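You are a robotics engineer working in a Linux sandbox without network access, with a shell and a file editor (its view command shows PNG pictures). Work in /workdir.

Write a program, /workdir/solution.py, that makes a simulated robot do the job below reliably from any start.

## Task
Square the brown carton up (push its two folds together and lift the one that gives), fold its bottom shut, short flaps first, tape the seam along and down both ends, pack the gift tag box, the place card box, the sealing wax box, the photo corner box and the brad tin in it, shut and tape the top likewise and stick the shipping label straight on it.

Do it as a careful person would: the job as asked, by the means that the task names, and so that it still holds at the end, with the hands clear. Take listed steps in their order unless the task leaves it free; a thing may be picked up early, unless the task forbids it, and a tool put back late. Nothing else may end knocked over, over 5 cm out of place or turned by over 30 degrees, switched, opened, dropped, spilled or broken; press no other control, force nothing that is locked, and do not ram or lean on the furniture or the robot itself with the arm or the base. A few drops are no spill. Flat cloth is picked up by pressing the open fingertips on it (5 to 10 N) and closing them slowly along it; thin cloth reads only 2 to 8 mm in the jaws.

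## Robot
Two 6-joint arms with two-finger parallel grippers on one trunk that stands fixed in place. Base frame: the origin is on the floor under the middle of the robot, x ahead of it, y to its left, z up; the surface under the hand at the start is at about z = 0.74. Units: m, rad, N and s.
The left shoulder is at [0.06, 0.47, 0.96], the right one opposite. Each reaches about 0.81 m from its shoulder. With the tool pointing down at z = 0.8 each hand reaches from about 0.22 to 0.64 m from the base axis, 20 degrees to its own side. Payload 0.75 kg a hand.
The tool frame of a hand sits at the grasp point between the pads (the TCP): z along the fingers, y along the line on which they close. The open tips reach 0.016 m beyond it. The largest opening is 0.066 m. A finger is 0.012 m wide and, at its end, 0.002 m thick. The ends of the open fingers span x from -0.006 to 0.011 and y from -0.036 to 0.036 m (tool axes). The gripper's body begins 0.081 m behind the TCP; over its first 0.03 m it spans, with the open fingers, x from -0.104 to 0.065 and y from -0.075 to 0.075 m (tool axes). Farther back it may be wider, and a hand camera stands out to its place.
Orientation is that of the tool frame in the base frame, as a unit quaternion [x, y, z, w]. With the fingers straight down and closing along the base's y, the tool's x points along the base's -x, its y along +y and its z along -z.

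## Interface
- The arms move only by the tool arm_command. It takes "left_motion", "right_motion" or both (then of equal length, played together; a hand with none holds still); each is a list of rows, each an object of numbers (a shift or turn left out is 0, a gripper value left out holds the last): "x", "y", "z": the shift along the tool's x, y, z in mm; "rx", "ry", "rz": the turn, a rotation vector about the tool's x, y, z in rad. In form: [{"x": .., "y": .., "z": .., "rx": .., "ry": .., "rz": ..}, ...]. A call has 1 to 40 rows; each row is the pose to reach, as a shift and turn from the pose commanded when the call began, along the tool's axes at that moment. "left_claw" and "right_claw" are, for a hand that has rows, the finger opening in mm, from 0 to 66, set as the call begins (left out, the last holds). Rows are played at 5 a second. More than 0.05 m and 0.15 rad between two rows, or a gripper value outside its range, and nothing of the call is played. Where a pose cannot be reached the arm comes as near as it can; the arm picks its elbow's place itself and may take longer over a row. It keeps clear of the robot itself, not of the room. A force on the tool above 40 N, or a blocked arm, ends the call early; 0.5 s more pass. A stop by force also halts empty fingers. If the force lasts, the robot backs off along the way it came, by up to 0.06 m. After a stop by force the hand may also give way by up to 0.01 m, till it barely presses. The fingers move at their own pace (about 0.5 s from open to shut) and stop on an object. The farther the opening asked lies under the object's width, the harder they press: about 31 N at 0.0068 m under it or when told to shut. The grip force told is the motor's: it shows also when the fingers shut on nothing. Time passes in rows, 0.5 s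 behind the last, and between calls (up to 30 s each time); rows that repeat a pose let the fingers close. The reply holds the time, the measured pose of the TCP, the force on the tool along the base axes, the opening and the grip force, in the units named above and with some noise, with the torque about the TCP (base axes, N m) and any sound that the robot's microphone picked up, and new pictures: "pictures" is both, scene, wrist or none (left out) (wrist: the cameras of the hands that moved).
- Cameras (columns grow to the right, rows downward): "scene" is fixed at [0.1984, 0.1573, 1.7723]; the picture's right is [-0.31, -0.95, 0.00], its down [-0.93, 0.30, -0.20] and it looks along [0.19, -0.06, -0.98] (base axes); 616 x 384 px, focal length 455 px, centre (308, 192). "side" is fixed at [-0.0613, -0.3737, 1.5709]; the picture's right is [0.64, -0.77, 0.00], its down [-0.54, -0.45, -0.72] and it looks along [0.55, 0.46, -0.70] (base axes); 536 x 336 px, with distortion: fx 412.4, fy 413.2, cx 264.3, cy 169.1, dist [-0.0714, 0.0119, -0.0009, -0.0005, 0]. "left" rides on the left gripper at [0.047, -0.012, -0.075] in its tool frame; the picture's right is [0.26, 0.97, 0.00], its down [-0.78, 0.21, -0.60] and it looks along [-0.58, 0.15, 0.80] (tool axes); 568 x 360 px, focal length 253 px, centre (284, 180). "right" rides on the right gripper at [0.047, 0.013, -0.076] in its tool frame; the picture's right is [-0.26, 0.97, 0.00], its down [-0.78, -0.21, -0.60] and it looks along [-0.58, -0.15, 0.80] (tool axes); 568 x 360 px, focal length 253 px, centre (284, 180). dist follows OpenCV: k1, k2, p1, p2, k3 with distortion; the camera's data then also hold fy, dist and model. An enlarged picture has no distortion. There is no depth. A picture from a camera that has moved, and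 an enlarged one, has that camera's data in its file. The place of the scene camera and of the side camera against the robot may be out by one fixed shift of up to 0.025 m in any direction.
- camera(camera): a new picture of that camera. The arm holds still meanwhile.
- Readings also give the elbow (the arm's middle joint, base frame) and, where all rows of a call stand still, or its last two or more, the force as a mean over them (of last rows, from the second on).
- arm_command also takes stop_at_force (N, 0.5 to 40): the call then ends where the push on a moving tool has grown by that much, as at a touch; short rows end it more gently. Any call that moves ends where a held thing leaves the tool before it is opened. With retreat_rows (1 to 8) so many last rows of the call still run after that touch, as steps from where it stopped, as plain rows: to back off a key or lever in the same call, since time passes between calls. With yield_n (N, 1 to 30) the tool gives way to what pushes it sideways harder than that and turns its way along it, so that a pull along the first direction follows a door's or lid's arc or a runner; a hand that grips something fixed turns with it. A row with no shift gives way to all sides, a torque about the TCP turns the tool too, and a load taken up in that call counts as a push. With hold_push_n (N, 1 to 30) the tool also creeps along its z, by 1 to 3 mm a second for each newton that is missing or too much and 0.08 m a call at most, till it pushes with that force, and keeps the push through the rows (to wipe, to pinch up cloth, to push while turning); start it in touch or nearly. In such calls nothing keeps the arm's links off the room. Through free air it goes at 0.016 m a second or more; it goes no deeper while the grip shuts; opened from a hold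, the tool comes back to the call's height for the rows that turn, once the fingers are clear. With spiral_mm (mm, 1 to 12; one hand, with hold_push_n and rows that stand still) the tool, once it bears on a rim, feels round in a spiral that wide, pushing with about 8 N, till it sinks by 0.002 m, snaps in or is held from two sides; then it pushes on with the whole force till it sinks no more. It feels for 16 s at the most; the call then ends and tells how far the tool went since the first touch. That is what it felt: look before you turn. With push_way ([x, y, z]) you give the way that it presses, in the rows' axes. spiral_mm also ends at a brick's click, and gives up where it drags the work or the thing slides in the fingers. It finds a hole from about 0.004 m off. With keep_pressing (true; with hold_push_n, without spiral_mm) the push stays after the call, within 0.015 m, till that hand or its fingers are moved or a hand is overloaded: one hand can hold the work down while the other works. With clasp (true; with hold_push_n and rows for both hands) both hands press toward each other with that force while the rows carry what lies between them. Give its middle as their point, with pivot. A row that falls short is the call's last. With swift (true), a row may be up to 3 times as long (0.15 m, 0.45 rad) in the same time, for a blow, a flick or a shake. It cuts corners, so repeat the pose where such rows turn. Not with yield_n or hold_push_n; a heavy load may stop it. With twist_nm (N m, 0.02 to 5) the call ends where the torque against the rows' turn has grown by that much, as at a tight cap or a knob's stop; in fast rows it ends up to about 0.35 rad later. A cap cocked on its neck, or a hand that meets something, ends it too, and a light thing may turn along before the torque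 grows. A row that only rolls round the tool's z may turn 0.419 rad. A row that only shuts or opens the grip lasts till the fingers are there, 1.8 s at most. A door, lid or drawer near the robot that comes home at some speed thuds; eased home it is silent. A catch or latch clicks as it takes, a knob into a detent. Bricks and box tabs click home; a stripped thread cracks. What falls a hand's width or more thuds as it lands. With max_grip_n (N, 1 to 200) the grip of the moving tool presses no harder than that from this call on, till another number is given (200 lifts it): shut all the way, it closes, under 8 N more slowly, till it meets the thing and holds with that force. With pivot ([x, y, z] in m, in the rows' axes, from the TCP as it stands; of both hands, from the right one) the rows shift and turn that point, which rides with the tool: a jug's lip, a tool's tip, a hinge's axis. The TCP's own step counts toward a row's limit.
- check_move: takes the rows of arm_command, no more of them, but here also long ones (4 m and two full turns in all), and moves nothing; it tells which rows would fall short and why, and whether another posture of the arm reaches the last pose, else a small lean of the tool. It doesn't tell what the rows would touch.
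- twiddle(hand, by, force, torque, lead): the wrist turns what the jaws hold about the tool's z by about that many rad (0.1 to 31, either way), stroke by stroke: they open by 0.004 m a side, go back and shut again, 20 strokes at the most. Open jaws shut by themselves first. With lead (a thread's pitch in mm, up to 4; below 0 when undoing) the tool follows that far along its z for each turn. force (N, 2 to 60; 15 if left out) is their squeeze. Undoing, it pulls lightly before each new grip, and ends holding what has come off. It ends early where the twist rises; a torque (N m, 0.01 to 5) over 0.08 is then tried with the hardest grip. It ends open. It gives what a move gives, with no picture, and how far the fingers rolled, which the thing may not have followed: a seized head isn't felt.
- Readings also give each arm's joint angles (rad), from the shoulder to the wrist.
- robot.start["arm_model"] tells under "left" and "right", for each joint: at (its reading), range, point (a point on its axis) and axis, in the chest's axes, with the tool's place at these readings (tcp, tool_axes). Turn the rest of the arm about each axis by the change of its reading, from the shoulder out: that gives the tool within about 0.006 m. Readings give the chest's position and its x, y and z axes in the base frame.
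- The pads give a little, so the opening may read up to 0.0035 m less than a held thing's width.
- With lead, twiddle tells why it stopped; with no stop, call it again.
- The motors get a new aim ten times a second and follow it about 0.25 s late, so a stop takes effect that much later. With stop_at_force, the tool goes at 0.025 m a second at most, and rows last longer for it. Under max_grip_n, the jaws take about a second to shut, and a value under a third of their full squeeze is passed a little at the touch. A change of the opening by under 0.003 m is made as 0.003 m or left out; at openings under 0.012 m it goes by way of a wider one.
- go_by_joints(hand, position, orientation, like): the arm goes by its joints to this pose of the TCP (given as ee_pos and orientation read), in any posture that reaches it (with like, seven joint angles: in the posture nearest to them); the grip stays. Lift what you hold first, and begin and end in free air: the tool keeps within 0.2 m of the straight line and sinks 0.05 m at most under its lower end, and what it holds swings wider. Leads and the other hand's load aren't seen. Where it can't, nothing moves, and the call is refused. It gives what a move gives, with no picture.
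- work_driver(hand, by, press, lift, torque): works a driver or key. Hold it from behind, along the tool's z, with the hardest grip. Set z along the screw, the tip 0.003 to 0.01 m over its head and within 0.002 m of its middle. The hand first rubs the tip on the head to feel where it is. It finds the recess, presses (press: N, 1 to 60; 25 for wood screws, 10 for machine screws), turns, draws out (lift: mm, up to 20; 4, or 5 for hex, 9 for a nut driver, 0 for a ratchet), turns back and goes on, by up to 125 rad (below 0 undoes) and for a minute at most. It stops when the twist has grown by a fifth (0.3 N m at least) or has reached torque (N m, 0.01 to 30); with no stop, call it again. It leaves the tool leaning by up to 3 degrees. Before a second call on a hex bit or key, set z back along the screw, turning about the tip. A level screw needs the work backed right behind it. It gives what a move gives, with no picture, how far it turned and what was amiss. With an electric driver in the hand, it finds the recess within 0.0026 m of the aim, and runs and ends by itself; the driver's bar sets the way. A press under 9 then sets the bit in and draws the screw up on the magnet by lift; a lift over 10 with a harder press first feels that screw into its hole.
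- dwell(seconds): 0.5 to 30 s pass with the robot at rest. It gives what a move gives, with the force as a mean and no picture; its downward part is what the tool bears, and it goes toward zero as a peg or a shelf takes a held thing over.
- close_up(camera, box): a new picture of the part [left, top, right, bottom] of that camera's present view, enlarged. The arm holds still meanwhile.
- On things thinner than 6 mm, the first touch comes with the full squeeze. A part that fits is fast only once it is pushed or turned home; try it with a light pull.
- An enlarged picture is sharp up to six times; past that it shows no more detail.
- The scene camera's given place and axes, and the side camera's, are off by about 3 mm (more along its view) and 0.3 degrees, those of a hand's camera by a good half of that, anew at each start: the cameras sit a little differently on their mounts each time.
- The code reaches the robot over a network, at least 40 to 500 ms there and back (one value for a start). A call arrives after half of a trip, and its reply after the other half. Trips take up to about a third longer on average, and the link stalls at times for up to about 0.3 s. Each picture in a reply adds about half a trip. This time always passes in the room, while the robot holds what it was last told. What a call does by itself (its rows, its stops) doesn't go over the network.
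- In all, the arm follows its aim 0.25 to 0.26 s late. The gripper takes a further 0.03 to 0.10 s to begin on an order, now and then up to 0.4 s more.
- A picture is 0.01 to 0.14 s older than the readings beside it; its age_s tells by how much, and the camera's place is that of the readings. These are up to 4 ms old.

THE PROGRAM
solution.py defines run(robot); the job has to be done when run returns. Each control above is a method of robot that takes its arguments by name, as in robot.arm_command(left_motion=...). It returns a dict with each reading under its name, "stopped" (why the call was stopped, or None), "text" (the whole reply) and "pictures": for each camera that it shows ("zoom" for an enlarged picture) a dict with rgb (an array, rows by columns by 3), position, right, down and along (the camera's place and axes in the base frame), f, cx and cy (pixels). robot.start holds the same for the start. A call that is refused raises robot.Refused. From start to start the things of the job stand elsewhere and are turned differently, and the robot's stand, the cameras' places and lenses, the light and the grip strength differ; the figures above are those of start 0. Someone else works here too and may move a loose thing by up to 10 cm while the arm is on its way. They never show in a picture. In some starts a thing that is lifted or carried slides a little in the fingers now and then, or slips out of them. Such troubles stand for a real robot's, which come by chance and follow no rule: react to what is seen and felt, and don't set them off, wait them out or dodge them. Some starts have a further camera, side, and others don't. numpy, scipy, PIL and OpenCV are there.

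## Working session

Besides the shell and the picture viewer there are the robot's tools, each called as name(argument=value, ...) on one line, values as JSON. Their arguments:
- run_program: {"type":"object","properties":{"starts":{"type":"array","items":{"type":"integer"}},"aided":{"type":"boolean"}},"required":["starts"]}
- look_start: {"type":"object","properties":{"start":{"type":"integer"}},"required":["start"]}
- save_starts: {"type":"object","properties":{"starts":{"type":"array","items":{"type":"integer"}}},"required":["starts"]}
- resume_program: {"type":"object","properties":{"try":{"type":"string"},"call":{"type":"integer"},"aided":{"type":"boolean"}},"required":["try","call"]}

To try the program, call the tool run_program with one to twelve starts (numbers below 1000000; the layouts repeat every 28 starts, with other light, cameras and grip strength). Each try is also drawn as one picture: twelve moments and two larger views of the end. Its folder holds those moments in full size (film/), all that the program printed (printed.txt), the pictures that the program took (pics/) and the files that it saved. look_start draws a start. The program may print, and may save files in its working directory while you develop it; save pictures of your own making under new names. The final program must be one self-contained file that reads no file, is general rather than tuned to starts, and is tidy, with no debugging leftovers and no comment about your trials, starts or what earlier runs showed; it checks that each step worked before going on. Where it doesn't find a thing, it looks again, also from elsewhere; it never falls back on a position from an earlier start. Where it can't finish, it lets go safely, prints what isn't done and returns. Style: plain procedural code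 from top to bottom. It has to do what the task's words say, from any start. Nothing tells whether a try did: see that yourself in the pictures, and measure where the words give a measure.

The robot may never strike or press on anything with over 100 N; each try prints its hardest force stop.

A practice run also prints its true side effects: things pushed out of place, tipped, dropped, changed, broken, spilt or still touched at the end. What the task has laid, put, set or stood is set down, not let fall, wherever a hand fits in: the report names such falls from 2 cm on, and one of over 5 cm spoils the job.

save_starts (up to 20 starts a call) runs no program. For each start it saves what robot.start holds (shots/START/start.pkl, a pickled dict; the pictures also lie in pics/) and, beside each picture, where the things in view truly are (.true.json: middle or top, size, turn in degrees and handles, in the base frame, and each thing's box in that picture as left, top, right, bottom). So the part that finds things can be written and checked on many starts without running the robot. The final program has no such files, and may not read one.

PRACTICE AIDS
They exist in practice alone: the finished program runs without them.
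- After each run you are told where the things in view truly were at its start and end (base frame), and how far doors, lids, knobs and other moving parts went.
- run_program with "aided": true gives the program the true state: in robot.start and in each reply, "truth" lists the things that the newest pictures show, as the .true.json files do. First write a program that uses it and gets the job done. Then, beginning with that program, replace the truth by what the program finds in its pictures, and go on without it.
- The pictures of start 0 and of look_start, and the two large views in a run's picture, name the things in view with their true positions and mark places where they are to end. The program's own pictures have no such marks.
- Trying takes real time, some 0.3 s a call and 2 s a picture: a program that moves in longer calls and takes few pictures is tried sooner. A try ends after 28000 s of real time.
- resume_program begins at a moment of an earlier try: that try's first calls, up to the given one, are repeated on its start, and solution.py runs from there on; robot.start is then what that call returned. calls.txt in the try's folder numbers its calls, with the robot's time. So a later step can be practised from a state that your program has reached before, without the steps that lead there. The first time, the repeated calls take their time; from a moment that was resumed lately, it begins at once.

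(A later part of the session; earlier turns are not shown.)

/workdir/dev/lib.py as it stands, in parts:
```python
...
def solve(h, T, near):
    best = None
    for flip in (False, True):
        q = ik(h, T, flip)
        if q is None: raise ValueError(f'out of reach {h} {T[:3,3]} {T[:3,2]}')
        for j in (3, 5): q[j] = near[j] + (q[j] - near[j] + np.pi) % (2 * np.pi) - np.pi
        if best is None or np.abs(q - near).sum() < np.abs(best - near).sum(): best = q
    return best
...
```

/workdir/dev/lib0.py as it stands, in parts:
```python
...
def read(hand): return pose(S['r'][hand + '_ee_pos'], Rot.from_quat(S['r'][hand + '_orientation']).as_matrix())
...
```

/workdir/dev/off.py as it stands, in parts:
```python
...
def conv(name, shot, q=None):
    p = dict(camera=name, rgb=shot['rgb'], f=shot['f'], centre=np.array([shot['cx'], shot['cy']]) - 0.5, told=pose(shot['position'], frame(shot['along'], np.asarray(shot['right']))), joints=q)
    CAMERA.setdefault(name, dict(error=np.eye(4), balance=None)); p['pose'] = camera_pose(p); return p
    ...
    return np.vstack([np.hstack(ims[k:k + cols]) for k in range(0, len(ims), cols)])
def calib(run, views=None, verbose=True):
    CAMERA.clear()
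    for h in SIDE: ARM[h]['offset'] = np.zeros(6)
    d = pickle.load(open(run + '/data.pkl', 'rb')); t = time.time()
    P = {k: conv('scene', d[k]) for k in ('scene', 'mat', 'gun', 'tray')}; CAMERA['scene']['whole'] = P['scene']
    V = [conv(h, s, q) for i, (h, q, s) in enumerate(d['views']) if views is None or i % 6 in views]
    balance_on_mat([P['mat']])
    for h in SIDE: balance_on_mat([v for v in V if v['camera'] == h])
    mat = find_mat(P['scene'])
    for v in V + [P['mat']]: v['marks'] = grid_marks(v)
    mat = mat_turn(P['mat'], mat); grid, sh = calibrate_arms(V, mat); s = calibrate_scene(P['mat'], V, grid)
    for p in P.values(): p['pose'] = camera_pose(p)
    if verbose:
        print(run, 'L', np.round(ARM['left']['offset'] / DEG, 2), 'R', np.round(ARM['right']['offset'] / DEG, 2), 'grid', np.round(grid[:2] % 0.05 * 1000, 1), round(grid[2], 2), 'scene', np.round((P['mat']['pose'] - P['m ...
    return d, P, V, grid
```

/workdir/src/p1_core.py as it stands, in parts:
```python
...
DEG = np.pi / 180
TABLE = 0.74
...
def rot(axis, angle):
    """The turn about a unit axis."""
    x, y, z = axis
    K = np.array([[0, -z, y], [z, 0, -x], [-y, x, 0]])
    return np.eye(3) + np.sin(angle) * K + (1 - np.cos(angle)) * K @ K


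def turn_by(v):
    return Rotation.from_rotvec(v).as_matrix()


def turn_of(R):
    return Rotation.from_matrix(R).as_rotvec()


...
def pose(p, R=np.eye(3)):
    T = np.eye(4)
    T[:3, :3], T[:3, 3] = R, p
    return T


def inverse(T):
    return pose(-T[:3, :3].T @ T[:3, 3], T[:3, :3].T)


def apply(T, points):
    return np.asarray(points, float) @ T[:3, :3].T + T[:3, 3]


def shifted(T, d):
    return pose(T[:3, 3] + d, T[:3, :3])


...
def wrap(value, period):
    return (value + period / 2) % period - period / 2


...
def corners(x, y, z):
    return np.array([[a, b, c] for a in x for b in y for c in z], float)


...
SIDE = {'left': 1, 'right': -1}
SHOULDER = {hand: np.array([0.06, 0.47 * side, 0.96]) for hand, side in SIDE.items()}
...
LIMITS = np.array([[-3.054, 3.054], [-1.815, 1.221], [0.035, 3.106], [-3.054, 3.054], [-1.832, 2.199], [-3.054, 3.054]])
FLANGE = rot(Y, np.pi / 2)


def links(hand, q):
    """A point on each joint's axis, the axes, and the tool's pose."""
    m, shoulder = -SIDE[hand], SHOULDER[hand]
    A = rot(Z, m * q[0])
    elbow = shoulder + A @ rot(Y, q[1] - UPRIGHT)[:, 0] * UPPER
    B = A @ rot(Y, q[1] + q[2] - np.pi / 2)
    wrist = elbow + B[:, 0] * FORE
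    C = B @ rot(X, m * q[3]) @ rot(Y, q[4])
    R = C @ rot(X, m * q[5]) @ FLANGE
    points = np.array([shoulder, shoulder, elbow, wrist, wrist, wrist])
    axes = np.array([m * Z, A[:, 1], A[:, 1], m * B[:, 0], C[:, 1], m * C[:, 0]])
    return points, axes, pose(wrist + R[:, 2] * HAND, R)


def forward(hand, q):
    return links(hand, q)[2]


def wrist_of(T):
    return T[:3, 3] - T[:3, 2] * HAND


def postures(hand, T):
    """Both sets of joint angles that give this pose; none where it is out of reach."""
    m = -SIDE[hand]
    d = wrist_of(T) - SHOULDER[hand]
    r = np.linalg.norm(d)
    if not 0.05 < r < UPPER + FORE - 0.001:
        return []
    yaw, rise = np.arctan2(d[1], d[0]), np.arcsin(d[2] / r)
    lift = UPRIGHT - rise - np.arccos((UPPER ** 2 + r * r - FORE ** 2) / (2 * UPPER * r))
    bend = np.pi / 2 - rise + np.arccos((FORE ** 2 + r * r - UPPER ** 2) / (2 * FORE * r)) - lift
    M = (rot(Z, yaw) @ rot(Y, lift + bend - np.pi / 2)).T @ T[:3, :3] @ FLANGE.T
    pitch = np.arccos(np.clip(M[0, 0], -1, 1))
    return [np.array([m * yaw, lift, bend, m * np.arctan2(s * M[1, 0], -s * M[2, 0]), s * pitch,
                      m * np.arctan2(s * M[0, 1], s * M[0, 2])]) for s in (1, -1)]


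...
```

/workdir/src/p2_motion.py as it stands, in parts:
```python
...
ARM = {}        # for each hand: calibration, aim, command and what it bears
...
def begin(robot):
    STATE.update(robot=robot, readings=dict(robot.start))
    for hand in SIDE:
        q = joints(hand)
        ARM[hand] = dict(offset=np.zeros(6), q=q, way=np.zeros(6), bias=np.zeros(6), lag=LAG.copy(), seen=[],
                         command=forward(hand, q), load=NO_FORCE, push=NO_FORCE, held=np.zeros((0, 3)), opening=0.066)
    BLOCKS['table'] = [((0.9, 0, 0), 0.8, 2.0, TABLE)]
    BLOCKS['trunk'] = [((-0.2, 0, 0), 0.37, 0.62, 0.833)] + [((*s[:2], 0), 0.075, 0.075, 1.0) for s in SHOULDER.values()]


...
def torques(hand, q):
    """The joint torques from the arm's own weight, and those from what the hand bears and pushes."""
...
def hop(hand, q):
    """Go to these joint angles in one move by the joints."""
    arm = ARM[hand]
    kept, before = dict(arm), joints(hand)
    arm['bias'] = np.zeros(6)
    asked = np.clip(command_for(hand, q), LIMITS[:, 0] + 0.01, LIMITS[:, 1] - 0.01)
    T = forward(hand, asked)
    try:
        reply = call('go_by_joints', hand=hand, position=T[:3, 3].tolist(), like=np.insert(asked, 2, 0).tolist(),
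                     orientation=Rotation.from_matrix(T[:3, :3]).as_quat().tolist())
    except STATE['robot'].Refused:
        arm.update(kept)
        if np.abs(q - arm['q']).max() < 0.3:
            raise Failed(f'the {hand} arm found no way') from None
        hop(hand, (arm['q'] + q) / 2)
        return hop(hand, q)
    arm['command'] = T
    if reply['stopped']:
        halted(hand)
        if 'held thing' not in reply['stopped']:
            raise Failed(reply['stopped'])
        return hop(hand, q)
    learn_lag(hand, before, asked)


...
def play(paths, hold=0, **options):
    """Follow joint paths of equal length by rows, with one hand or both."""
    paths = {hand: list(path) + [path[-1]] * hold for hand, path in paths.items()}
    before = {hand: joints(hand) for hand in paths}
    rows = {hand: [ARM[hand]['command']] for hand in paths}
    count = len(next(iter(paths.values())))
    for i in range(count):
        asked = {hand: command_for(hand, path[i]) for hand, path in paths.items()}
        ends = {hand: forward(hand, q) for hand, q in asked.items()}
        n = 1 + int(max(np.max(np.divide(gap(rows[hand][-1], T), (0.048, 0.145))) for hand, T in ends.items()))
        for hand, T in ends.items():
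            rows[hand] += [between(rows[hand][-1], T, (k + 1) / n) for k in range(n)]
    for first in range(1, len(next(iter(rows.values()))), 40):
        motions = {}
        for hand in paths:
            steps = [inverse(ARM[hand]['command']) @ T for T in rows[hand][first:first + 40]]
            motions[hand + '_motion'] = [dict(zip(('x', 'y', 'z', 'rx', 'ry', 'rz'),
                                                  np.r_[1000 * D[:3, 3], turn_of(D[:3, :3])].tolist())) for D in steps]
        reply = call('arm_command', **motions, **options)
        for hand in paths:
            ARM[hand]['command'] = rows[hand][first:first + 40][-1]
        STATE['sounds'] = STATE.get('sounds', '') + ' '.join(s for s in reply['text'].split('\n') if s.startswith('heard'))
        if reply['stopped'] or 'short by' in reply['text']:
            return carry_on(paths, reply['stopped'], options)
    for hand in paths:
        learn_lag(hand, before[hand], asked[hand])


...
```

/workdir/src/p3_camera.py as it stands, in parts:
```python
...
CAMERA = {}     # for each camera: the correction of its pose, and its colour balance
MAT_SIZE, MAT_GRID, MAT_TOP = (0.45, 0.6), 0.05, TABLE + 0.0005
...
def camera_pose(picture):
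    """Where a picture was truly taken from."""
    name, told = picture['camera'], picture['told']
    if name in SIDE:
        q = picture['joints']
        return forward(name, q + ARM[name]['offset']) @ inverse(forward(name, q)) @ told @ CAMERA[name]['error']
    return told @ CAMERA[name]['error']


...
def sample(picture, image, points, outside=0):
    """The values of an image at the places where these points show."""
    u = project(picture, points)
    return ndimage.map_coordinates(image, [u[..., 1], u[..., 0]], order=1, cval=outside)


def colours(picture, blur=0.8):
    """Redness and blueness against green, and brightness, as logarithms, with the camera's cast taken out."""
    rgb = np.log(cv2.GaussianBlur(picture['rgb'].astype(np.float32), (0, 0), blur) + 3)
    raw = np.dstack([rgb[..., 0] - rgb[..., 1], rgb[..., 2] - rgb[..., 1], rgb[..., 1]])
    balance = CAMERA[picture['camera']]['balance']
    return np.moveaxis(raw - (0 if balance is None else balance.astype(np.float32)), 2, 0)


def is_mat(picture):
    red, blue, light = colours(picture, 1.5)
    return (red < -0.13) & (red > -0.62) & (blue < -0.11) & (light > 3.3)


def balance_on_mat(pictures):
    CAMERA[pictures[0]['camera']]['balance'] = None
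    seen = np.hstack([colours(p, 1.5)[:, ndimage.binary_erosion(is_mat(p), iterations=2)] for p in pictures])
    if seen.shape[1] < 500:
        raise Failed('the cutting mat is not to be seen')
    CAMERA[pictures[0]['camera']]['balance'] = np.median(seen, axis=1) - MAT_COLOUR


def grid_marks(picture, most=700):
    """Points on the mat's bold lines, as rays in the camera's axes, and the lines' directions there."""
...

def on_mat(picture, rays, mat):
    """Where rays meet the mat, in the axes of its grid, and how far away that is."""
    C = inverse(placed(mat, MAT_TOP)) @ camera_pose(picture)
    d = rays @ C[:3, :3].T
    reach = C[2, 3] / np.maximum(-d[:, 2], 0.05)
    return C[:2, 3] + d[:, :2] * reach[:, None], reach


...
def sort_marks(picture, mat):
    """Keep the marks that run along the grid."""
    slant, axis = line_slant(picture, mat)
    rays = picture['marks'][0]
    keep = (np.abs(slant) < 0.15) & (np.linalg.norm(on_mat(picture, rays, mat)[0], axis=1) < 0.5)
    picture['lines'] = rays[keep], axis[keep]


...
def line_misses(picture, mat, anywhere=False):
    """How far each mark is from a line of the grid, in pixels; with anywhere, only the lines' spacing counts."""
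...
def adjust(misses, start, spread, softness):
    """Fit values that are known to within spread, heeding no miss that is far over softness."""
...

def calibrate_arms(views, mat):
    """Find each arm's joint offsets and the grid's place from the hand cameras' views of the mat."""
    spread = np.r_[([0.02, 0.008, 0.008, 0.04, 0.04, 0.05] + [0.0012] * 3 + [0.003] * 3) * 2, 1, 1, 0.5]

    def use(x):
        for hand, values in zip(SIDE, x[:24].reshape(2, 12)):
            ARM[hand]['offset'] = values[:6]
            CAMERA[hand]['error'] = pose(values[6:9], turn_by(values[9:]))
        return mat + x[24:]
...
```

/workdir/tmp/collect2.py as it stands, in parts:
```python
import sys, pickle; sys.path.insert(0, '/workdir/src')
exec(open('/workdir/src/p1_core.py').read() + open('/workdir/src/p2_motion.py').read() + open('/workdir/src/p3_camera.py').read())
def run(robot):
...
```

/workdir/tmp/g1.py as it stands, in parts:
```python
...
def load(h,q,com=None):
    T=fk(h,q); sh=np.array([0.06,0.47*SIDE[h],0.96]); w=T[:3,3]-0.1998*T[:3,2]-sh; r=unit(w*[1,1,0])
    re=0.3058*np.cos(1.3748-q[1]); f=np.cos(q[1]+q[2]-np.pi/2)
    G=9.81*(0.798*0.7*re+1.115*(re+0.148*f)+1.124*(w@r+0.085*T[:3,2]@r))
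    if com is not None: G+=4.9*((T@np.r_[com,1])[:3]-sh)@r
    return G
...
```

```bash
cd /workdir && cat > tmp/c9.py <<'E'
exec(open('/workdir/dev/off.py').read())
for st in ('19','8'):
    d,P,V0,grid=calib('runs/089_start'+st,verbose=False)
    D=pickle.load(open(f'runs/090_start{st}/data.pkl','rb')); out=[]
    for h,q,s,way in D['views']:
        v=conv(h,s,q); v['marks']=grid_marks(v,1500)
        if len(v['marks'][0])<200: continue
        sort_marks(v,grid); told=v['told'].copy()
        def m(x): v['told']=told@pose(x[:3],turn_by(x[3:])); return line_misses(v,grid)
        x=np.zeros(6)
        for s in (4,2,1,0.5): x=adjust(m,x,np.array([.02]*3+[.05]*3),s)
        e=np.abs(m(x)); C=camera_pose(v); v['told']=told
        r=m(x); J=np.array([(m(x+1e-5*k)-r)/1e-5 for k in np.eye(6)]).T[e<0.6]; v['told']=told
        if np.median(e)<0.3: out.append((h,q,told,C,way,J.T@J/0.2**2/20))
    print(st,len(out)); pickle.dump((out,grid,{h:ARM[h]['offset'] for h in SIDE}),open(f'tmp/v{st}.pkl','wb'))
E
python3 tmp/c9.py
cat > tmp/c10.py <<'E'
exec(open('/workdir/dev/off.py').read())
for st in ('19','8'):
    out,grid,off=pickle.load(open(f'tmp/v{st}.pkl','rb'))
    G=[torques(h,q)[0] for h,q,*_ in out]
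    names=dict(off=12,mount=12,org=2,yaw=1,z=1,tilt=2,scale=1,gain=12,grav=12,way=12,sin=24)
    idx={}; k=0
    for n,c in names.items(): idx[n]=np.arange(k,k+c); k+=c
    def res(x,show=False):
        g=lambda n:x[idx[n]]
        W=pose([grid[0]+g('org')[0],grid[1]+g('org')[1],0.74+g('z')[0]],turn_by([*g('tilt'),g('yaw')[0]]))@pose([-grid[0],-grid[1],-0.74]); R=[];S=[]
        for (h,q,told,C,way,H),tq in zip(out,G):
            j=slice(0,6) if h=='left' else slice(6,12)
            dq=g('off')[j]+g('gain')[j]*q+g('grav')[j]*tq+g('way')[j]*way+g('sin')[:12][j]*np.sin(q)+g('sin')[12:][j]*np.cos(q); mt=g('mount')[j]
            M=forward(h,q+dq)@inverse(forward(h,q))@told@pose(mt[:3],turn_by(mt[3:]))
            C2=C.copy(); o=np.array([grid[0],grid[1],0.7405]); C2[:3,3]=o+(C[:3,3]-o)*(1+g('scale')[0])
            T=W@C2; D=inverse(T)@M; e=np.r_[D[:3,3],turn_of(D[:3,:3])]
            S.append(np.r_[(T-M)[:3,3]*1000,turn_of(T[:3,:3]@M[:3,:3].T)/DEG]); R.append(S[-1]*[1,1,1,5,5,5])
        if show: return np.array(S)
        return np.r_[np.ravel(R),g('mount')*200,g('sin')*20]
    for use in ([],['z'],['z','tilt','scale'],['z','gain'],['z','grav'],['z','way'],['z','sin'],['z','grav','way']):
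        I=np.concatenate([idx[n] for n in ['off','mount','org','yaw']+use]); x0=np.zeros(k); x0[:6]=off['left']; x0[6:12]=off['right']
        def f(y): x=x0.copy(); x[I]=y; return res(x)
        s=least_squares(f,x0[I],loss='cauchy',f_scale=1.5,x_scale=0.01,max_nfev=25); x=x0.copy(); x[I]=s.x; S=res(x,True)
        print(st,use,'cost %.0f'%s.cost,'med',np.round(np.median(np.abs(S),0),2),'yaw %.2f z %.1f'%(grid[2]+x[idx['yaw']][0]/DEG,x[idx['z']][0]*1000))
        for n in use:
            if n not in('z','sin'): print('    ',n,np.round(x[idx[n]]/DEG,2))
        if use==['z']: print('    off',np.round(x[:12]/DEG,2))
E
time python3 tmp/c10.py
```

```text
19 51
8 41
19 [] cost 107 med [0.62 0.53 0.75 0.22 0.17 0.11] yaw 0.56 z 0.0
19 ['z'] cost 93 med [0.52 0.72 0.87 0.13 0.15 0.11] yaw 0.50 z -4.3
    off [ 0.52  0.99 -0.54 -3.18  1.39  1.28  2.89  0.88 -0.3  -6.82 -1.23  0.51]
19 ['z', 'tilt', 'scale'] cost 49 med [0.29 0.43 0.31 0.09 0.1  0.04] yaw 0.56 z -8.7
     tilt [0.11 0.62]
     scale [0.36]
19 ['z', 'gain'] cost 74 med [0.3  0.46 0.68 0.08 0.13 0.09] yaw 0.52 z -5.8
     gain [-0.48 -0.4   0.05 -0.03 -0.12 -0.02 -0.53  0.51  0.31 -0.02 -0.11  0.02]
19 ['z', 'grav'] cost 88 med [0.46 0.66 0.87 0.13 0.12 0.1 ] yaw 0.46 z -4.9
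     grav [ 2.01 -0.03 -0.04  0.08  0.37  0.2   5.92  0.03 -0.2   0.2  -0.11 -1.01]
19 ['z', 'way'] cost 79 med [0.44 0.66 0.61 0.11 0.08 0.07] yaw 0.50 z -4.7
     way [-0.04 -0.05  0.04 -0.13 -0.09 -0.06 -0.05  0.07  0.03 -0.08 -0.1  -0.04]
19 ['z', 'sin'] cost 70 med [0.33 0.44 0.66 0.08 0.13 0.08] yaw 0.51 z -5.2
19 ['z', 'grav', 'way'] cost 77 med [0.43 0.57 0.62 0.09 0.09 0.08] yaw 0.48 z -4.8
     grav [ 4.55  0.   -0.13  0.02  0.24 -0.9  -7.6   0.02 -0.18  0.03 -0.23 -0.63]
     way [-0.04 -0.06  0.03 -0.13 -0.08 -0.06 -0.05  0.05  0.   -0.07 -0.11 -0.03]
8 [] cost 42 med [0.35 0.35 0.31 0.13 0.07 0.06] yaw -0.50 z 0.0
8 ['z'] cost 38 med [0.36 0.27 0.41 0.11 0.07 0.05] yaw -0.50 z 2.0
    off [ 1.1  -0.03 -0.12 -1.78 -1.78 -1.21 -1.46 -0.63  0.29  3.56 -0.1  -1.3 ]
8 ['z', 'tilt', 'scale'] cost 10 med [0.18 0.13 0.18 0.03 0.03 0.02] yaw -0.46 z 5.8
     tilt [-0.14 -0.6 ]
     scale [-0.03]
8 ['z', 'gain'] cost 35 med [0.25 0.32 0.37 0.09 0.08 0.04] yaw -0.51 z 3.0
     gain [ 0.08 -0.03 -0.2  -0.04  0.05 -0.01  0.09 -0.14 -0.31  0.    0.05 -0.02]
8 ['z', 'grav'] cost 34 med [0.35 0.29 0.33 0.08 0.05 0.05] yaw -0.49 z 2.1
     grav [-16.72   0.01  -0.08   0.3    0.04   0.7   -8.94   0.     0.14   0.24  -0.11   0.23]
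8 ['z', 'way'] cost 34 med [0.32 0.37 0.39 0.12 0.07 0.05] yaw -0.50 z 2.6
     way [ 0.01  0.01 -0.02 -0.04  0.02 -0.04  0.01  0.01 -0.07 -0.03  0.07 -0.01]
8 ['z', 'sin'] cost 31 med [0.29 0.29 0.42 0.09 0.06 0.04] yaw -0.49 z 3.0
8 ['z', 'grav', 'way'] cost 30 med [0.33 0.3  0.31 0.07 0.05 0.04] yaw -0.49 z 2.5
     grav [-7.65  0.01 -0.11  0.3   0.05  0.63 14.6  -0.02  0.21  0.23 -0.04  0.1 ]
     way [ 0.01 -0.02 -0.05 -0.05 -0.01 -0.02  0.01  0.02 -0.05 -0.01  0.07 -0.02]
real	1m58.293s
user	2m5.166s
sys	0m0.130s
```

```bash
cd /workdir && cat > tmp/c10.py <<'E'
exec(open('/workdir/dev/off.py').read())
for st in ('19','8'):
    out,grid,off=pickle.load(open(f'tmp/v{st}.pkl','rb'))
    G=[torques(h,q)[0] for h,q,*_ in out]; F0=[inverse(forward(h,q))@told for h,q,told,*_ in out]
    names=dict(off=12,mount=12,org=2,yaw=1,z=1,tilt=2,scale=1,grav=12,way=12,sgn=12,tilt2=2,z2=1,y2=1)
    idx={}; k=0
    for n,c in names.items(): idx[n]=np.arange(k,k+c); k+=c
    def res(x,show=False):
        g=lambda n:x[idx[n]]; R=[];S=[]
        Ws={h:pose([g('org')[0],g('org')[1]+s*g('y2')[0],0.74+g('z')[0]+s*g('z2')[0]],turn_by([*(g('tilt')+s*g('tilt2')),g('yaw')[0]]))@pose([0,0,-0.74]) for h,s in SIDE.items()}
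        for (h,q,told,C,way,H),tq,F in zip(out,G,F0):
            j=slice(0,6) if h=='left' else slice(6,12)
            dq=g('off')[j]+g('grav')[j]*tq+g('way')[j]*way+g('sgn')[j]*np.tanh(tq/0.2); mt=g('mount')[j]
            M=forward(h,q+dq)@F@pose(mt[:3],turn_by(mt[3:]))
            C2=C.copy(); o=np.array([grid[0],grid[1],0.7405]); C2[:3,3]=o+(C[:3,3]-o)*(1+g('scale')[0])
            T=Ws[h]@C2
            S.append(np.r_[(T-M)[:3,3]*1000,turn_of(T[:3,:3]@M[:3,:3].T)/DEG]); R.append(S[-1]*[1,1,1,5,5,5])
        if show: return np.array(S)
        return np.r_[np.ravel(R),g('mount')*200,g('sgn')*100,g('grav')*100]
    for use in ([],['z'],['z','way'],['z','way','grav'],['z','way','sgn'],['z','way','tilt2','z2','y2'],['z','way','scale']):
        I=np.concatenate([idx[n] for n in ['off','mount','org','yaw','tilt']+use]); x0=np.zeros(k); x0[:6]=off['left']; x0[6:12]=off['right']
        def f(y): x=x0.copy(); x[I]=y; return res(x)
        s=least_squares(f,x0[I],loss='soft_l1',f_scale=1.0,x_scale=0.01,max_nfev=12); x=x0.copy(); x[I]=s.x; S=res(x,True)
        print(st,use,'cost %.0f'%s.cost,'med',np.round(np.median(np.abs(S),0),2),'yaw %.2f z %.1f'%(grid[2]+x[idx['yaw']][0]/DEG,x[idx['z']][0]*1000),np.round(x[idx['tilt']]/DEG,2))
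        for n in use[-1:] if 'z2' not in use else use[2:]:
            if n not in('z','sin'): print('    ',n,np.round(x[idx[n]]/DEG,2))
        if use==['z','way']: print('    off',np.round(x[:12]/DEG,2),np.round(x[12:24]*1000,1))
E
time python3 tmp/c10.py
```

```text
19 [] cost 62 med [0.5  0.39 0.24 0.12 0.13 0.05] yaw 0.59 z 0.0 [0.12 0.76]
19 ['z'] cost 59 med [0.48 0.41 0.3  0.11 0.13 0.05] yaw 0.57 z -1.9 [0.12 0.69]
19 ['z', 'way'] cost 48 med [0.42 0.43 0.24 0.09 0.1  0.05] yaw 0.58 z -2.1 [0.13 0.68]
     way [-0.03 -0.04 -0.02 -0.12 -0.04 -0.05 -0.04  0.    0.01 -0.12 -0.06 -0.04]
    off [ 0.53  1.12 -0.11 -2.86  1.39  1.29  3.06  1.22 -0.24 -6.39 -1.2   0.5 ] [ 1.7  0.3 -1.3 -3.2 -0.8 -0.6 -1.1 -1.9  1.  -3.7  1.5  1.1]
19 ['z', 'way', 'grav'] cost 42 med [0.46 0.48 0.23 0.09 0.07 0.04] yaw 0.57 z -2.3 [0.1  0.76]
     grav [-0.   -0.02 -0.04  0.37  0.23 -0.08  0.    0.02 -0.06  0.37  0.15 -0.06]
19 ['z', 'way', 'sgn'] cost 42 med [0.45 0.51 0.21 0.08 0.07 0.04] yaw 0.59 z -2.2 [0.12 0.76]
     sgn [ 0.   -0.   -0.    0.18  0.08 -0.06  0.   -0.   -0.    0.18  0.05 -0.04]
19 ['z', 'way', 'tilt2', 'z2', 'y2'] cost 17 med [0.19 0.23 0.18 0.04 0.04 0.04] yaw 0.53 z 3.0 [0.09 0.17]
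     tilt2 [-0.43  0.01]
     z2 [-0.05]
     y2 [0.07]
19 ['z', 'way', 'scale'] cost 41 med [0.26 0.41 0.32 0.08 0.08 0.04] yaw 0.56 z -2.6 [0.11 0.59]
     scale [0.36]
8 [] cost 11 med [0.19 0.15 0.16 0.04 0.03 0.03] yaw -0.46 z 0.0 [-0.13 -0.62]
8 ['z'] cost 10 med [0.19 0.17 0.17 0.04 0.03 0.02] yaw -0.46 z 0.7 [-0.14 -0.6 ]
8 ['z', 'way'] cost 9 med [0.18 0.16 0.16 0.03 0.04 0.03] yaw -0.47 z 0.9 [-0.14 -0.58]
     way [ 0.    0.    0.   -0.01  0.01  0.01  0.    0.01 -0.02 -0.02  0.01  0.01]
    off [ 1.13 -0.34 -0.33 -1.9  -1.76 -1.15 -1.52 -0.93  0.24  3.07 -0.07 -1.29] [ 0.1  0.2 -0.8 -0.4  1.3  1.  -2.  -1.2 -3.9  2.1  1.2  1. ]
8 ['z', 'way', 'grav'] cost 9 med [0.2  0.18 0.16 0.03 0.04 0.03] yaw -0.47 z 1.0 [-0.15 -0.58]
     grav [ 0.   -0.   -0.04 -0.04  0.02 -0.01  0.    0.01  0.05 -0.03 -0.09  0.04]
8 ['z', 'way', 'sgn'] cost 9 med [0.2  0.17 0.16 0.03 0.04 0.03] yaw -0.47 z 0.9 [-0.14 -0.59]
     sgn [ 0.   -0.01  0.   -0.02 -0.01 -0.01 -0.   -0.02  0.   -0.02 -0.02  0.06]
8 ['z', 'way', 'tilt2', 'z2', 'y2'] cost 9 med [0.18 0.14 0.14 0.03 0.03 0.03] yaw -0.42 z 0.3 [-0.14 -0.52]
     tilt2 [0.04 0.05]
     z2 [0.03]
     y2 [-0.02]
8 ['z', 'way', 'scale'] cost 9 med [0.22 0.14 0.17 0.03 0.04 0.03] yaw -0.47 z 1.0 [-0.14 -0.57]
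     scale [-0.04]
real	0m52.572s
user	0m57.671s
sys	0m0.200s
```

```bash
cd /workdir && python3 - <<'E'
import re
s=open('src/p1_core.py').read()
s=s.replace('''FLANGE = rot(Y, np.pi / 2)
''','''FLANGE = rot(Y, np.pi / 2)
MOUNT = {hand: np.eye(4) for hand in SIDE}      # how each arm truly stands against its drawing
''')
s=s.replace('''    """A point on each joint's axis, the axes, and the tool's pose."""''','''    """A point on each joint's axis, the axes, and the tool's pose, as the robot itself reckons them."""''')
s=s.replace('''def forward(hand, q):
    return links(hand, q)[2]
''','''def nominal(hand, q):
    return links(hand, q)[2]


def forward(hand, q):
    return MOUNT[hand] @ nominal(hand, q)
''')
s=s.replace('''    m = -SIDE[hand]
    d = wrist_of(T) - SHOULDER[hand]
''','''    m, T = -SIDE[hand], inverse(MOUNT[hand]) @ T
    d = wrist_of(T) - SHOULDER[hand]
''')
open('src/p1_core.py','w').write(s)
s=open('src/p2_motion.py').read()
s=s.replace("command=forward(hand, q)","command=nominal(hand, q)").replace("T = forward(hand, asked)","T = nominal(hand, asked)").replace("ends = {hand: forward(hand, q) for","ends = {hand: nominal(hand, q) for")
open('src/p2_motion.py','w').write(s)
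s=open('src/p3_camera.py').read()
s=s.replace("@ inverse(forward(name, q)) @","@ inverse(nominal(name, q)) @")
a=s.index('def on_mat'); 
s=s[:a]+'''def on_mat(picture, rays):
    """Where rays meet the mat, and how far away that is."""
    C = camera_pose(picture)
    d = rays @ C[:3, :3].T
    reach = (C[2, 3] - MAT_TOP) / np.maximum(-d[:, 2], 0.05)
    return C[:2, 3] + d[:, :2] * reach[:, None], reach


def line_slant(picture):
    """For each mark, its line's angle to the nearer axis of the grid, and which coordinate the line fixes."""
    rays, along = picture['marks']
    d = on_mat(picture, rays + 0.002 * along)[0] - on_mat(picture, rays)[0]
    return wrap(np.arctan2(d[:, 1], d[:, 0]), np.pi / 2), (np.abs(d[:, 0]) > np.abs(d[:, 1])).astype(int)


def sort_marks(picture, mat):
    """Keep the marks that run along the grid."""
    slant, axis = line_slant(picture)
    rays = picture['marks'][0]
    keep = (np.abs(slant) < 0.15) & (np.linalg.norm(on_mat(picture, rays)[0] - mat, axis=1) < 0.5)
    picture['lines'] = rays[keep], axis[keep]


def line_phase(picture):
    """Where the lines lie within a square of the grid, in both directions, as sums of complex turns."""
    rays, axis = picture['lines']
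    wave = np.exp(2j * np.pi * on_mat(picture, rays)[0] / MAT_GRID)
    return np.array([wave[axis == k, k].sum() for k in (0, 1)])


def phase_shift(phase):
    return np.angle(phase) / (2 * np.pi) * MAT_GRID


def line_misses(picture, crossing=None):
    """How far each mark is from a line of the grid, in pixels; with no crossing given, only the lines' spacing counts."""
    rays, axis = picture['lines']
    spots, reach = on_mat(picture, rays)
    spots = spots - (phase_shift(line_phase(picture)) if crossing is None else crossing)
    return wrap(spots[np.arange(len(axis)), axis], MAT_GRID) / reach * picture['f']


def adjust(misses, start, spread, softness):
    """Fit values that are known to within spread, heeding no miss that is far over softness."""
    x = start / spread
    for _ in range(4):
        r = misses(x * spread) / softness
        J = np.array([(misses((x + 1e-4 * e) * spread) / softness - r) / 1e-4 for e in np.eye(len(x))]).T
        J[np.abs(J).max(1) > 2e3] = 0
        for _ in range(8):
            weight = 0.2 / (1 + r * r) ** 2
            step = -np.linalg.solve(J.T @ (J * weight[:, None]) + np.eye(len(x)), J.T @ (weight * r) + x)
            x, r = x + step, r + J @ step
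    return x * spread


def find_mat(picture):
    xs, ys = np.arange(0, 1.2, 0.005), np.arange(-0.8, 0.8, 0.005)
    green = sample(picture, is_mat(picture).astype(float), corners(xs, ys, (TABLE,))).reshape(len(xs), len(ys))
    share = ndimage.uniform_filter(green, [round(side / 0.005) for side in MAT_SIZE])
    i, j = np.nonzero(share > share.max() - 0.002)
    return np.array([xs[i].mean(), ys[j].mean()])


def calibrate_arm(hand, views, mat):
    """Find an arm's joint offsets and its stand from its camera's views of the mat. Gives a crossing of the grid."""
    spread = np.array([0.02, 0.008, 0.008, 0.04, 0.04, 0.05] + [0.0012] * 3 + [0.003] * 3 + [0.008, 0.008, 0.002, 1, 1])
    foot = pose(SHOULDER[hand] - 0.12 * Z)

    def over_views(measure):
        def misses(x):
            ARM[hand]['offset'] = x[:6]
            CAMERA[hand]['error'] = pose(x[6:9], turn_by(x[9:12]))
            MOUNT[hand] = foot @ pose(x[14] * Z, turn_by([x[12], x[13], 0])) @ inverse(foot)
            return np.concatenate([measure(view, x[15:]) for view in views])
        return misses

    x = np.zeros(17)
    for softness in (0.15, 0.05):
        x = adjust(over_views(lambda view, _: line_slant(view)[0]), x, spread, softness)
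    for view in views:
        sort_marks(view, mat)
    for softness in (3, 1):
        x = adjust(over_views(lambda view, _: line_misses(view)), x, spread, softness)
    x[15:] = phase_shift(sum(line_phase(view) for view in views))
    for softness in (6, 2, 0.6, 0.3):
        x = adjust(over_views(line_misses), x, spread, softness)
    over_views(line_misses)(x)
    return x[15:], sum(np.sum(np.abs(line_misses(view, x[15:])) < 0.6) > max(80, 0.35 * len(view['lines'][1])) for view in views)


def calibrate_scene(picture, views, mat, crossing):
    """Find where the scene camera truly is, from the same grid; the mat's outline tells which square is which."""
    spread = np.array([0.02] * 3 + [0.005] * 3)
    told = picture['told'][:3, :3]

    def use(x):
        CAMERA['scene']['error'] = pose(x[:3] @ told, turn_by(x[3:]))
        for seen in [picture, CAMERA['scene']['whole']] + views:
            seen['pose'] = camera_pose(seen)

    def misses(x):
        use(x)
        return line_misses(picture, crossing)

    def phase(height):
        use(np.r_[0, 0, height, 0, 0, 0])
        return line_phase(picture)

    sort_marks(picture, mat)
    height = max(np.arange(-0.04, 0.041, 0.005), key=lambda h: np.abs(phase(h)).sum())
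    shift = wrap(crossing - phase_shift(phase(height)), MAT_GRID)
    spots = corners(mat[0] + np.arange(-0.3, 0.3, 0.007), mat[1] + np.arange(-0.38, 0.38, 0.007), (TABLE,))
    near = sum(sample(view, is_mat(view) - 1.0 * (colours(view)[0] > 0.15), spots) for view in views)
    green = is_mat(picture) - 1.0 * (colours(picture)[0] > 0.15)

    def likeness(x):
        use(x)
        return near @ sample(picture, green, spots)

    squares = corners((-MAT_GRID, 0, MAT_GRID), (-MAT_GRID, 0, MAT_GRID), (0,))
    x = max((np.r_[shift + step[:2], height, 0, 0, 0] for step in squares), key=likeness)
    for softness in (3, 1, 0.5):
        x = adjust(misses, x, spread, softness)
    return np.mean(np.abs(misses(x)) < 1)


def join_arms(crossings):
    """Shift the arms' stands so that both see the grid in the same place."""
    apart = wrap(crossings['left'] - crossings['right'], MAT_GRID)
    for hand, side in SIDE.items():
        MOUNT[hand] = shifted(MOUNT[hand], np.r_[-side * apart / 2, 0])
    return crossings['left'] - apart / 2
'''
open('src/p3_camera.py','w').write(s)
s=open('dev/off.py').read()
a=s.index('def calib')
s=s[:a]+'''def calib(run, views=None, verbose=True):
    CAMERA.clear()
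    for h in SIDE: ARM[h]['offset'] = np.zeros(6); MOUNT[h] = np.eye(4)
    d = pickle.load(open(run + '/data.pkl', 'rb')); t = time.time()
    P = {k: conv('scene', d[k]) for k in ('scene', 'mat', 'gun', 'tray')}; CAMERA['scene']['whole'] = P['scene']
    V = [conv(h, s, q) for i, (h, q, s) in enumerate(d['views']) if views is None or i % 6 in views]
    balance_on_mat([P['mat']])
    for h in SIDE: balance_on_mat([v for v in V if v['camera'] == h])
    mat = find_mat(P['scene'])
    for v in V + [P['mat']]: v['marks'] = grid_marks(v)
    R = {h: calibrate_arm(h, [v for v in V if v['camera'] == h], mat) for h in SIDE}
    grid = join_arms({h: R[h][0] for h in SIDE}); s = calibrate_scene(P['mat'], V, mat, grid)
    for p in P.values(): p['pose'] = camera_pose(p)
    if verbose:
        print(run[5:], 'L', np.round(ARM['left']['offset'] / DEG, 1), 'R', np.round(ARM['right']['offset'] / DEG, 1), 'grid', np.round(grid % 0.05 * 1000, 1), 'apart', np.round(wrap(R['left'][0] - R['right'][0], .05) * 1000), 'scene', np.round((P['mat']['pose'] - P['mat']['told'])[:3, 3] * 1000), round(s, 2), 'good', [int(R[h][1]) for h in SIDE], 't%.0f' % (time.time() - t))
    return d, P, V, grid
'''
open('dev/off.py','w').write(s)
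E
cat > tmp/c7.py <<'E'
exec(open('/workdir/dev/off.py').read())
for st in ('19','8'):
    d,P,V,grid=calib('runs/089_start'+st); print([np.round(turn_of(MOUNT[h][:3,:3])/DEG,2) for h in SIDE],[np.round((apply(MOUNT[h],SHOULDER[h])-SHOULDER[h])*1000,1) for h in SIDE],[np.round(CAMERA[h]['error'][:3,3]*1000,1) for h in SIDE])
    D=pickle.load(open(f'runs/090_start{st}/data.pkl','rb')); E=[]
    for h,q,s,way in D['views']:
        v=conv(h,s,q); v['marks']=grid_marks(v,1500)
        if len(v['marks'][0])<200: continue
        sort_marks(v,D['mat'][:2]); told=v['told'].copy(); C0=camera_pose(v); T=forward(h,q+ARM[h]['offset'])
        def m(x): v['told']=told@pose(x[:3],turn_by(x[3:])); return line_misses(v,grid)
        x=np.zeros(6)
        for s in (4,2,1,0.5): x=adjust(m,x,np.array([.02]*3+[.05]*3),s)
        e=np.abs(m(x)); C=camera_pose(v)
        if np.median(e)<0.3: E.append((C@inverse(C0)@T-T)[:3,3]*1000)
    print(len(E),'tcp err med',np.round(np.median(np.abs(E),0),2),'p90',np.round(np.percentile(np.abs(E),90,0),2),'mean',np.round(np.mean(E,0),2))
E
python3 tmp/c7.py
```

```text
089_start19 L [ 1.   0.2  0.1 -2.9  1.5  1.3] R [ 2.2  0.2 -0.1 -6.4 -1.1  0.3] grid [47.1 38.1] apart [-10.   1.] scene [ -4. -12.  -4.] 0.67 good [4, 3] t4
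[array([ 0.2 , -0.09,  0.  ]), array([-0.38, -0.  ,  0.  ])] [array([ 5. , -1. ,  0.4]), array([-5.2,  1.4,  0. ])] [array([-0.4,  0.3, -0.3]), array([-0.2, -0.5, -0.2])]
51 tcp err med [1.   1.11 0.81] p90 [3.21 2.48 1.86] mean [-1.11 -0.25  0.8 ]
089_start8 L [ 0.6 -0.1 -0.3 -1.9 -1.9 -1. ] R [-0.8 -0.1 -0.3  3.  -0.2 -1. ] grid [ 6.2 43.1] apart [ 9. -2.] scene [16. 12. -7.] 0.74 good [2, 3] t4
[array([0.14, 0.22, 0.  ]), array([0.38, 0.3 , 0.  ])] [array([-3.9,  0.8, -0. ]), array([ 5. , -1.9,  0.2])] [array([ 0.1, -0.1, -0.2]), array([-0.2, -1.8, -0.4])]
41 tcp err med [1.48 1.36 0.53] p90 [2.13 1.86 2.21] mean [0.88 1.19 0.79]
```

```bash
cd /workdir && cat >> tmp/c7.py <<'E'
    print([(len(v['lines'][1]),round(float(np.median(np.abs(line_misses(v,grid)))),2),round(float(np.mean(np.abs(line_misses(v,grid))<0.6)),2)) for v in V])
E
python3 tmp/c7.py | grep '^\[('
```

```text
[(342, 0.25, 0.75), (385, 0.12, 0.85), (478, 0.54, 0.58), (334, 0.32, 0.69), (502, 1.05, 0.34), (471, 2.98, 0.01), (466, 0.28, 0.7), (443, 0.64, 0.49), (395, 1.94, 0.01), (380, 0.23, 0.78), (473, 1.13, 0.35), (461, 2.52, 0.1)]
[(414, 1.17, 0.29), (539, 0.44, 0.55), (395, 1.56, 0.17), (460, 0.52, 0.55), (416, 0.99, 0.17), (428, 3.12, 0.01), (471, 0.59, 0.51), (346, 0.26, 0.75), (487, 1.15, 0.29), (458, 0.31, 0.66), (521, 1.65, 0.14), (381, 0.81, 0.33)]
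```

```bash
cd /workdir && sed -i 's/\[0.008, 0.008, 0.002, 1, 1\]/[0.008, 0.008, 0.002, 0.1, 0.1]/; s/J\[np.abs(J).max(1) > 2e3\] = 0/J[np.abs(J).max(1) > 1e4] = 0/' src/p3_camera.py && python3 tmp/c7.py
```

```text
089_start19 L [ 1.   0.7  0.1 -2.9  1.4  1.2] R [ 2.   0.3 -0.  -6.4 -1.2  0.1] grid [48.2 37.8] apart [-12.   4.] scene [ -3. -12.  -4.] 0.67 good [5, 5] t4
[array([ 0.09, -0.39,  0.  ]), array([-0.44, -0.16,  0.  ])] [array([ 5.4, -2.3,  0.7]), array([-6.5,  3. ,  1.5])] [array([ 1.6,  0.1, -2.9]), array([-0.5, -1.2,  0.6])]
51 tcp err med [0.58 0.44 0.4 ] p90 [1.09 1.23 0.93] mean [0.11 0.12 0.17]
[(342, 0.17, 0.86), (385, 0.2, 0.81), (478, 1.1, 0.23), (334, 0.12, 0.81), (502, 0.11, 0.81), (471, 0.21, 0.64), (466, 0.23, 0.72), (443, 0.24, 0.66), (395, 1.04, 0.16), (380, 0.2, 0.82), (473, 0.11, 0.75), (461, 0.38, 0.53)]
089_start8 L [ 0.8 -0.4 -0.3 -1.9 -1.8 -1.1] R [-0.9 -0.8  0.   3.1 -0.1 -1.2] grid [ 4.8 40.9] apart [ 7. -2.] scene [14. 10. -7.] 0.74 good [6, 6] t4
[array([0.21, 0.52, 0.  ]), array([0.02, 0.67, 0.  ])] [array([-2.2,  0.7, -0.1]), array([ 4.7, -1.2,  0. ])] [array([ 0.2,  0.2, -0.4]), array([-1.7, -1.3, -2.8])]
41 tcp err med [0.24 0.32 0.17] p90 [0.48 0.56 0.65] mean [ 0.05  0.05 -0.19]
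[(414, 0.36, 0.62), (539, 0.18, 0.79), (395, 0.29, 0.61), (460, 0.28, 0.67), (416, 0.26, 0.62), (428, 0.47, 0.56), (471, 0.21, 0.76), (346, 0.14, 0.74), (487, 0.22, 0.6), (458, 0.24, 0.66), (521, 0.19, 0.7), (381, 0.2, 0.69)]
```

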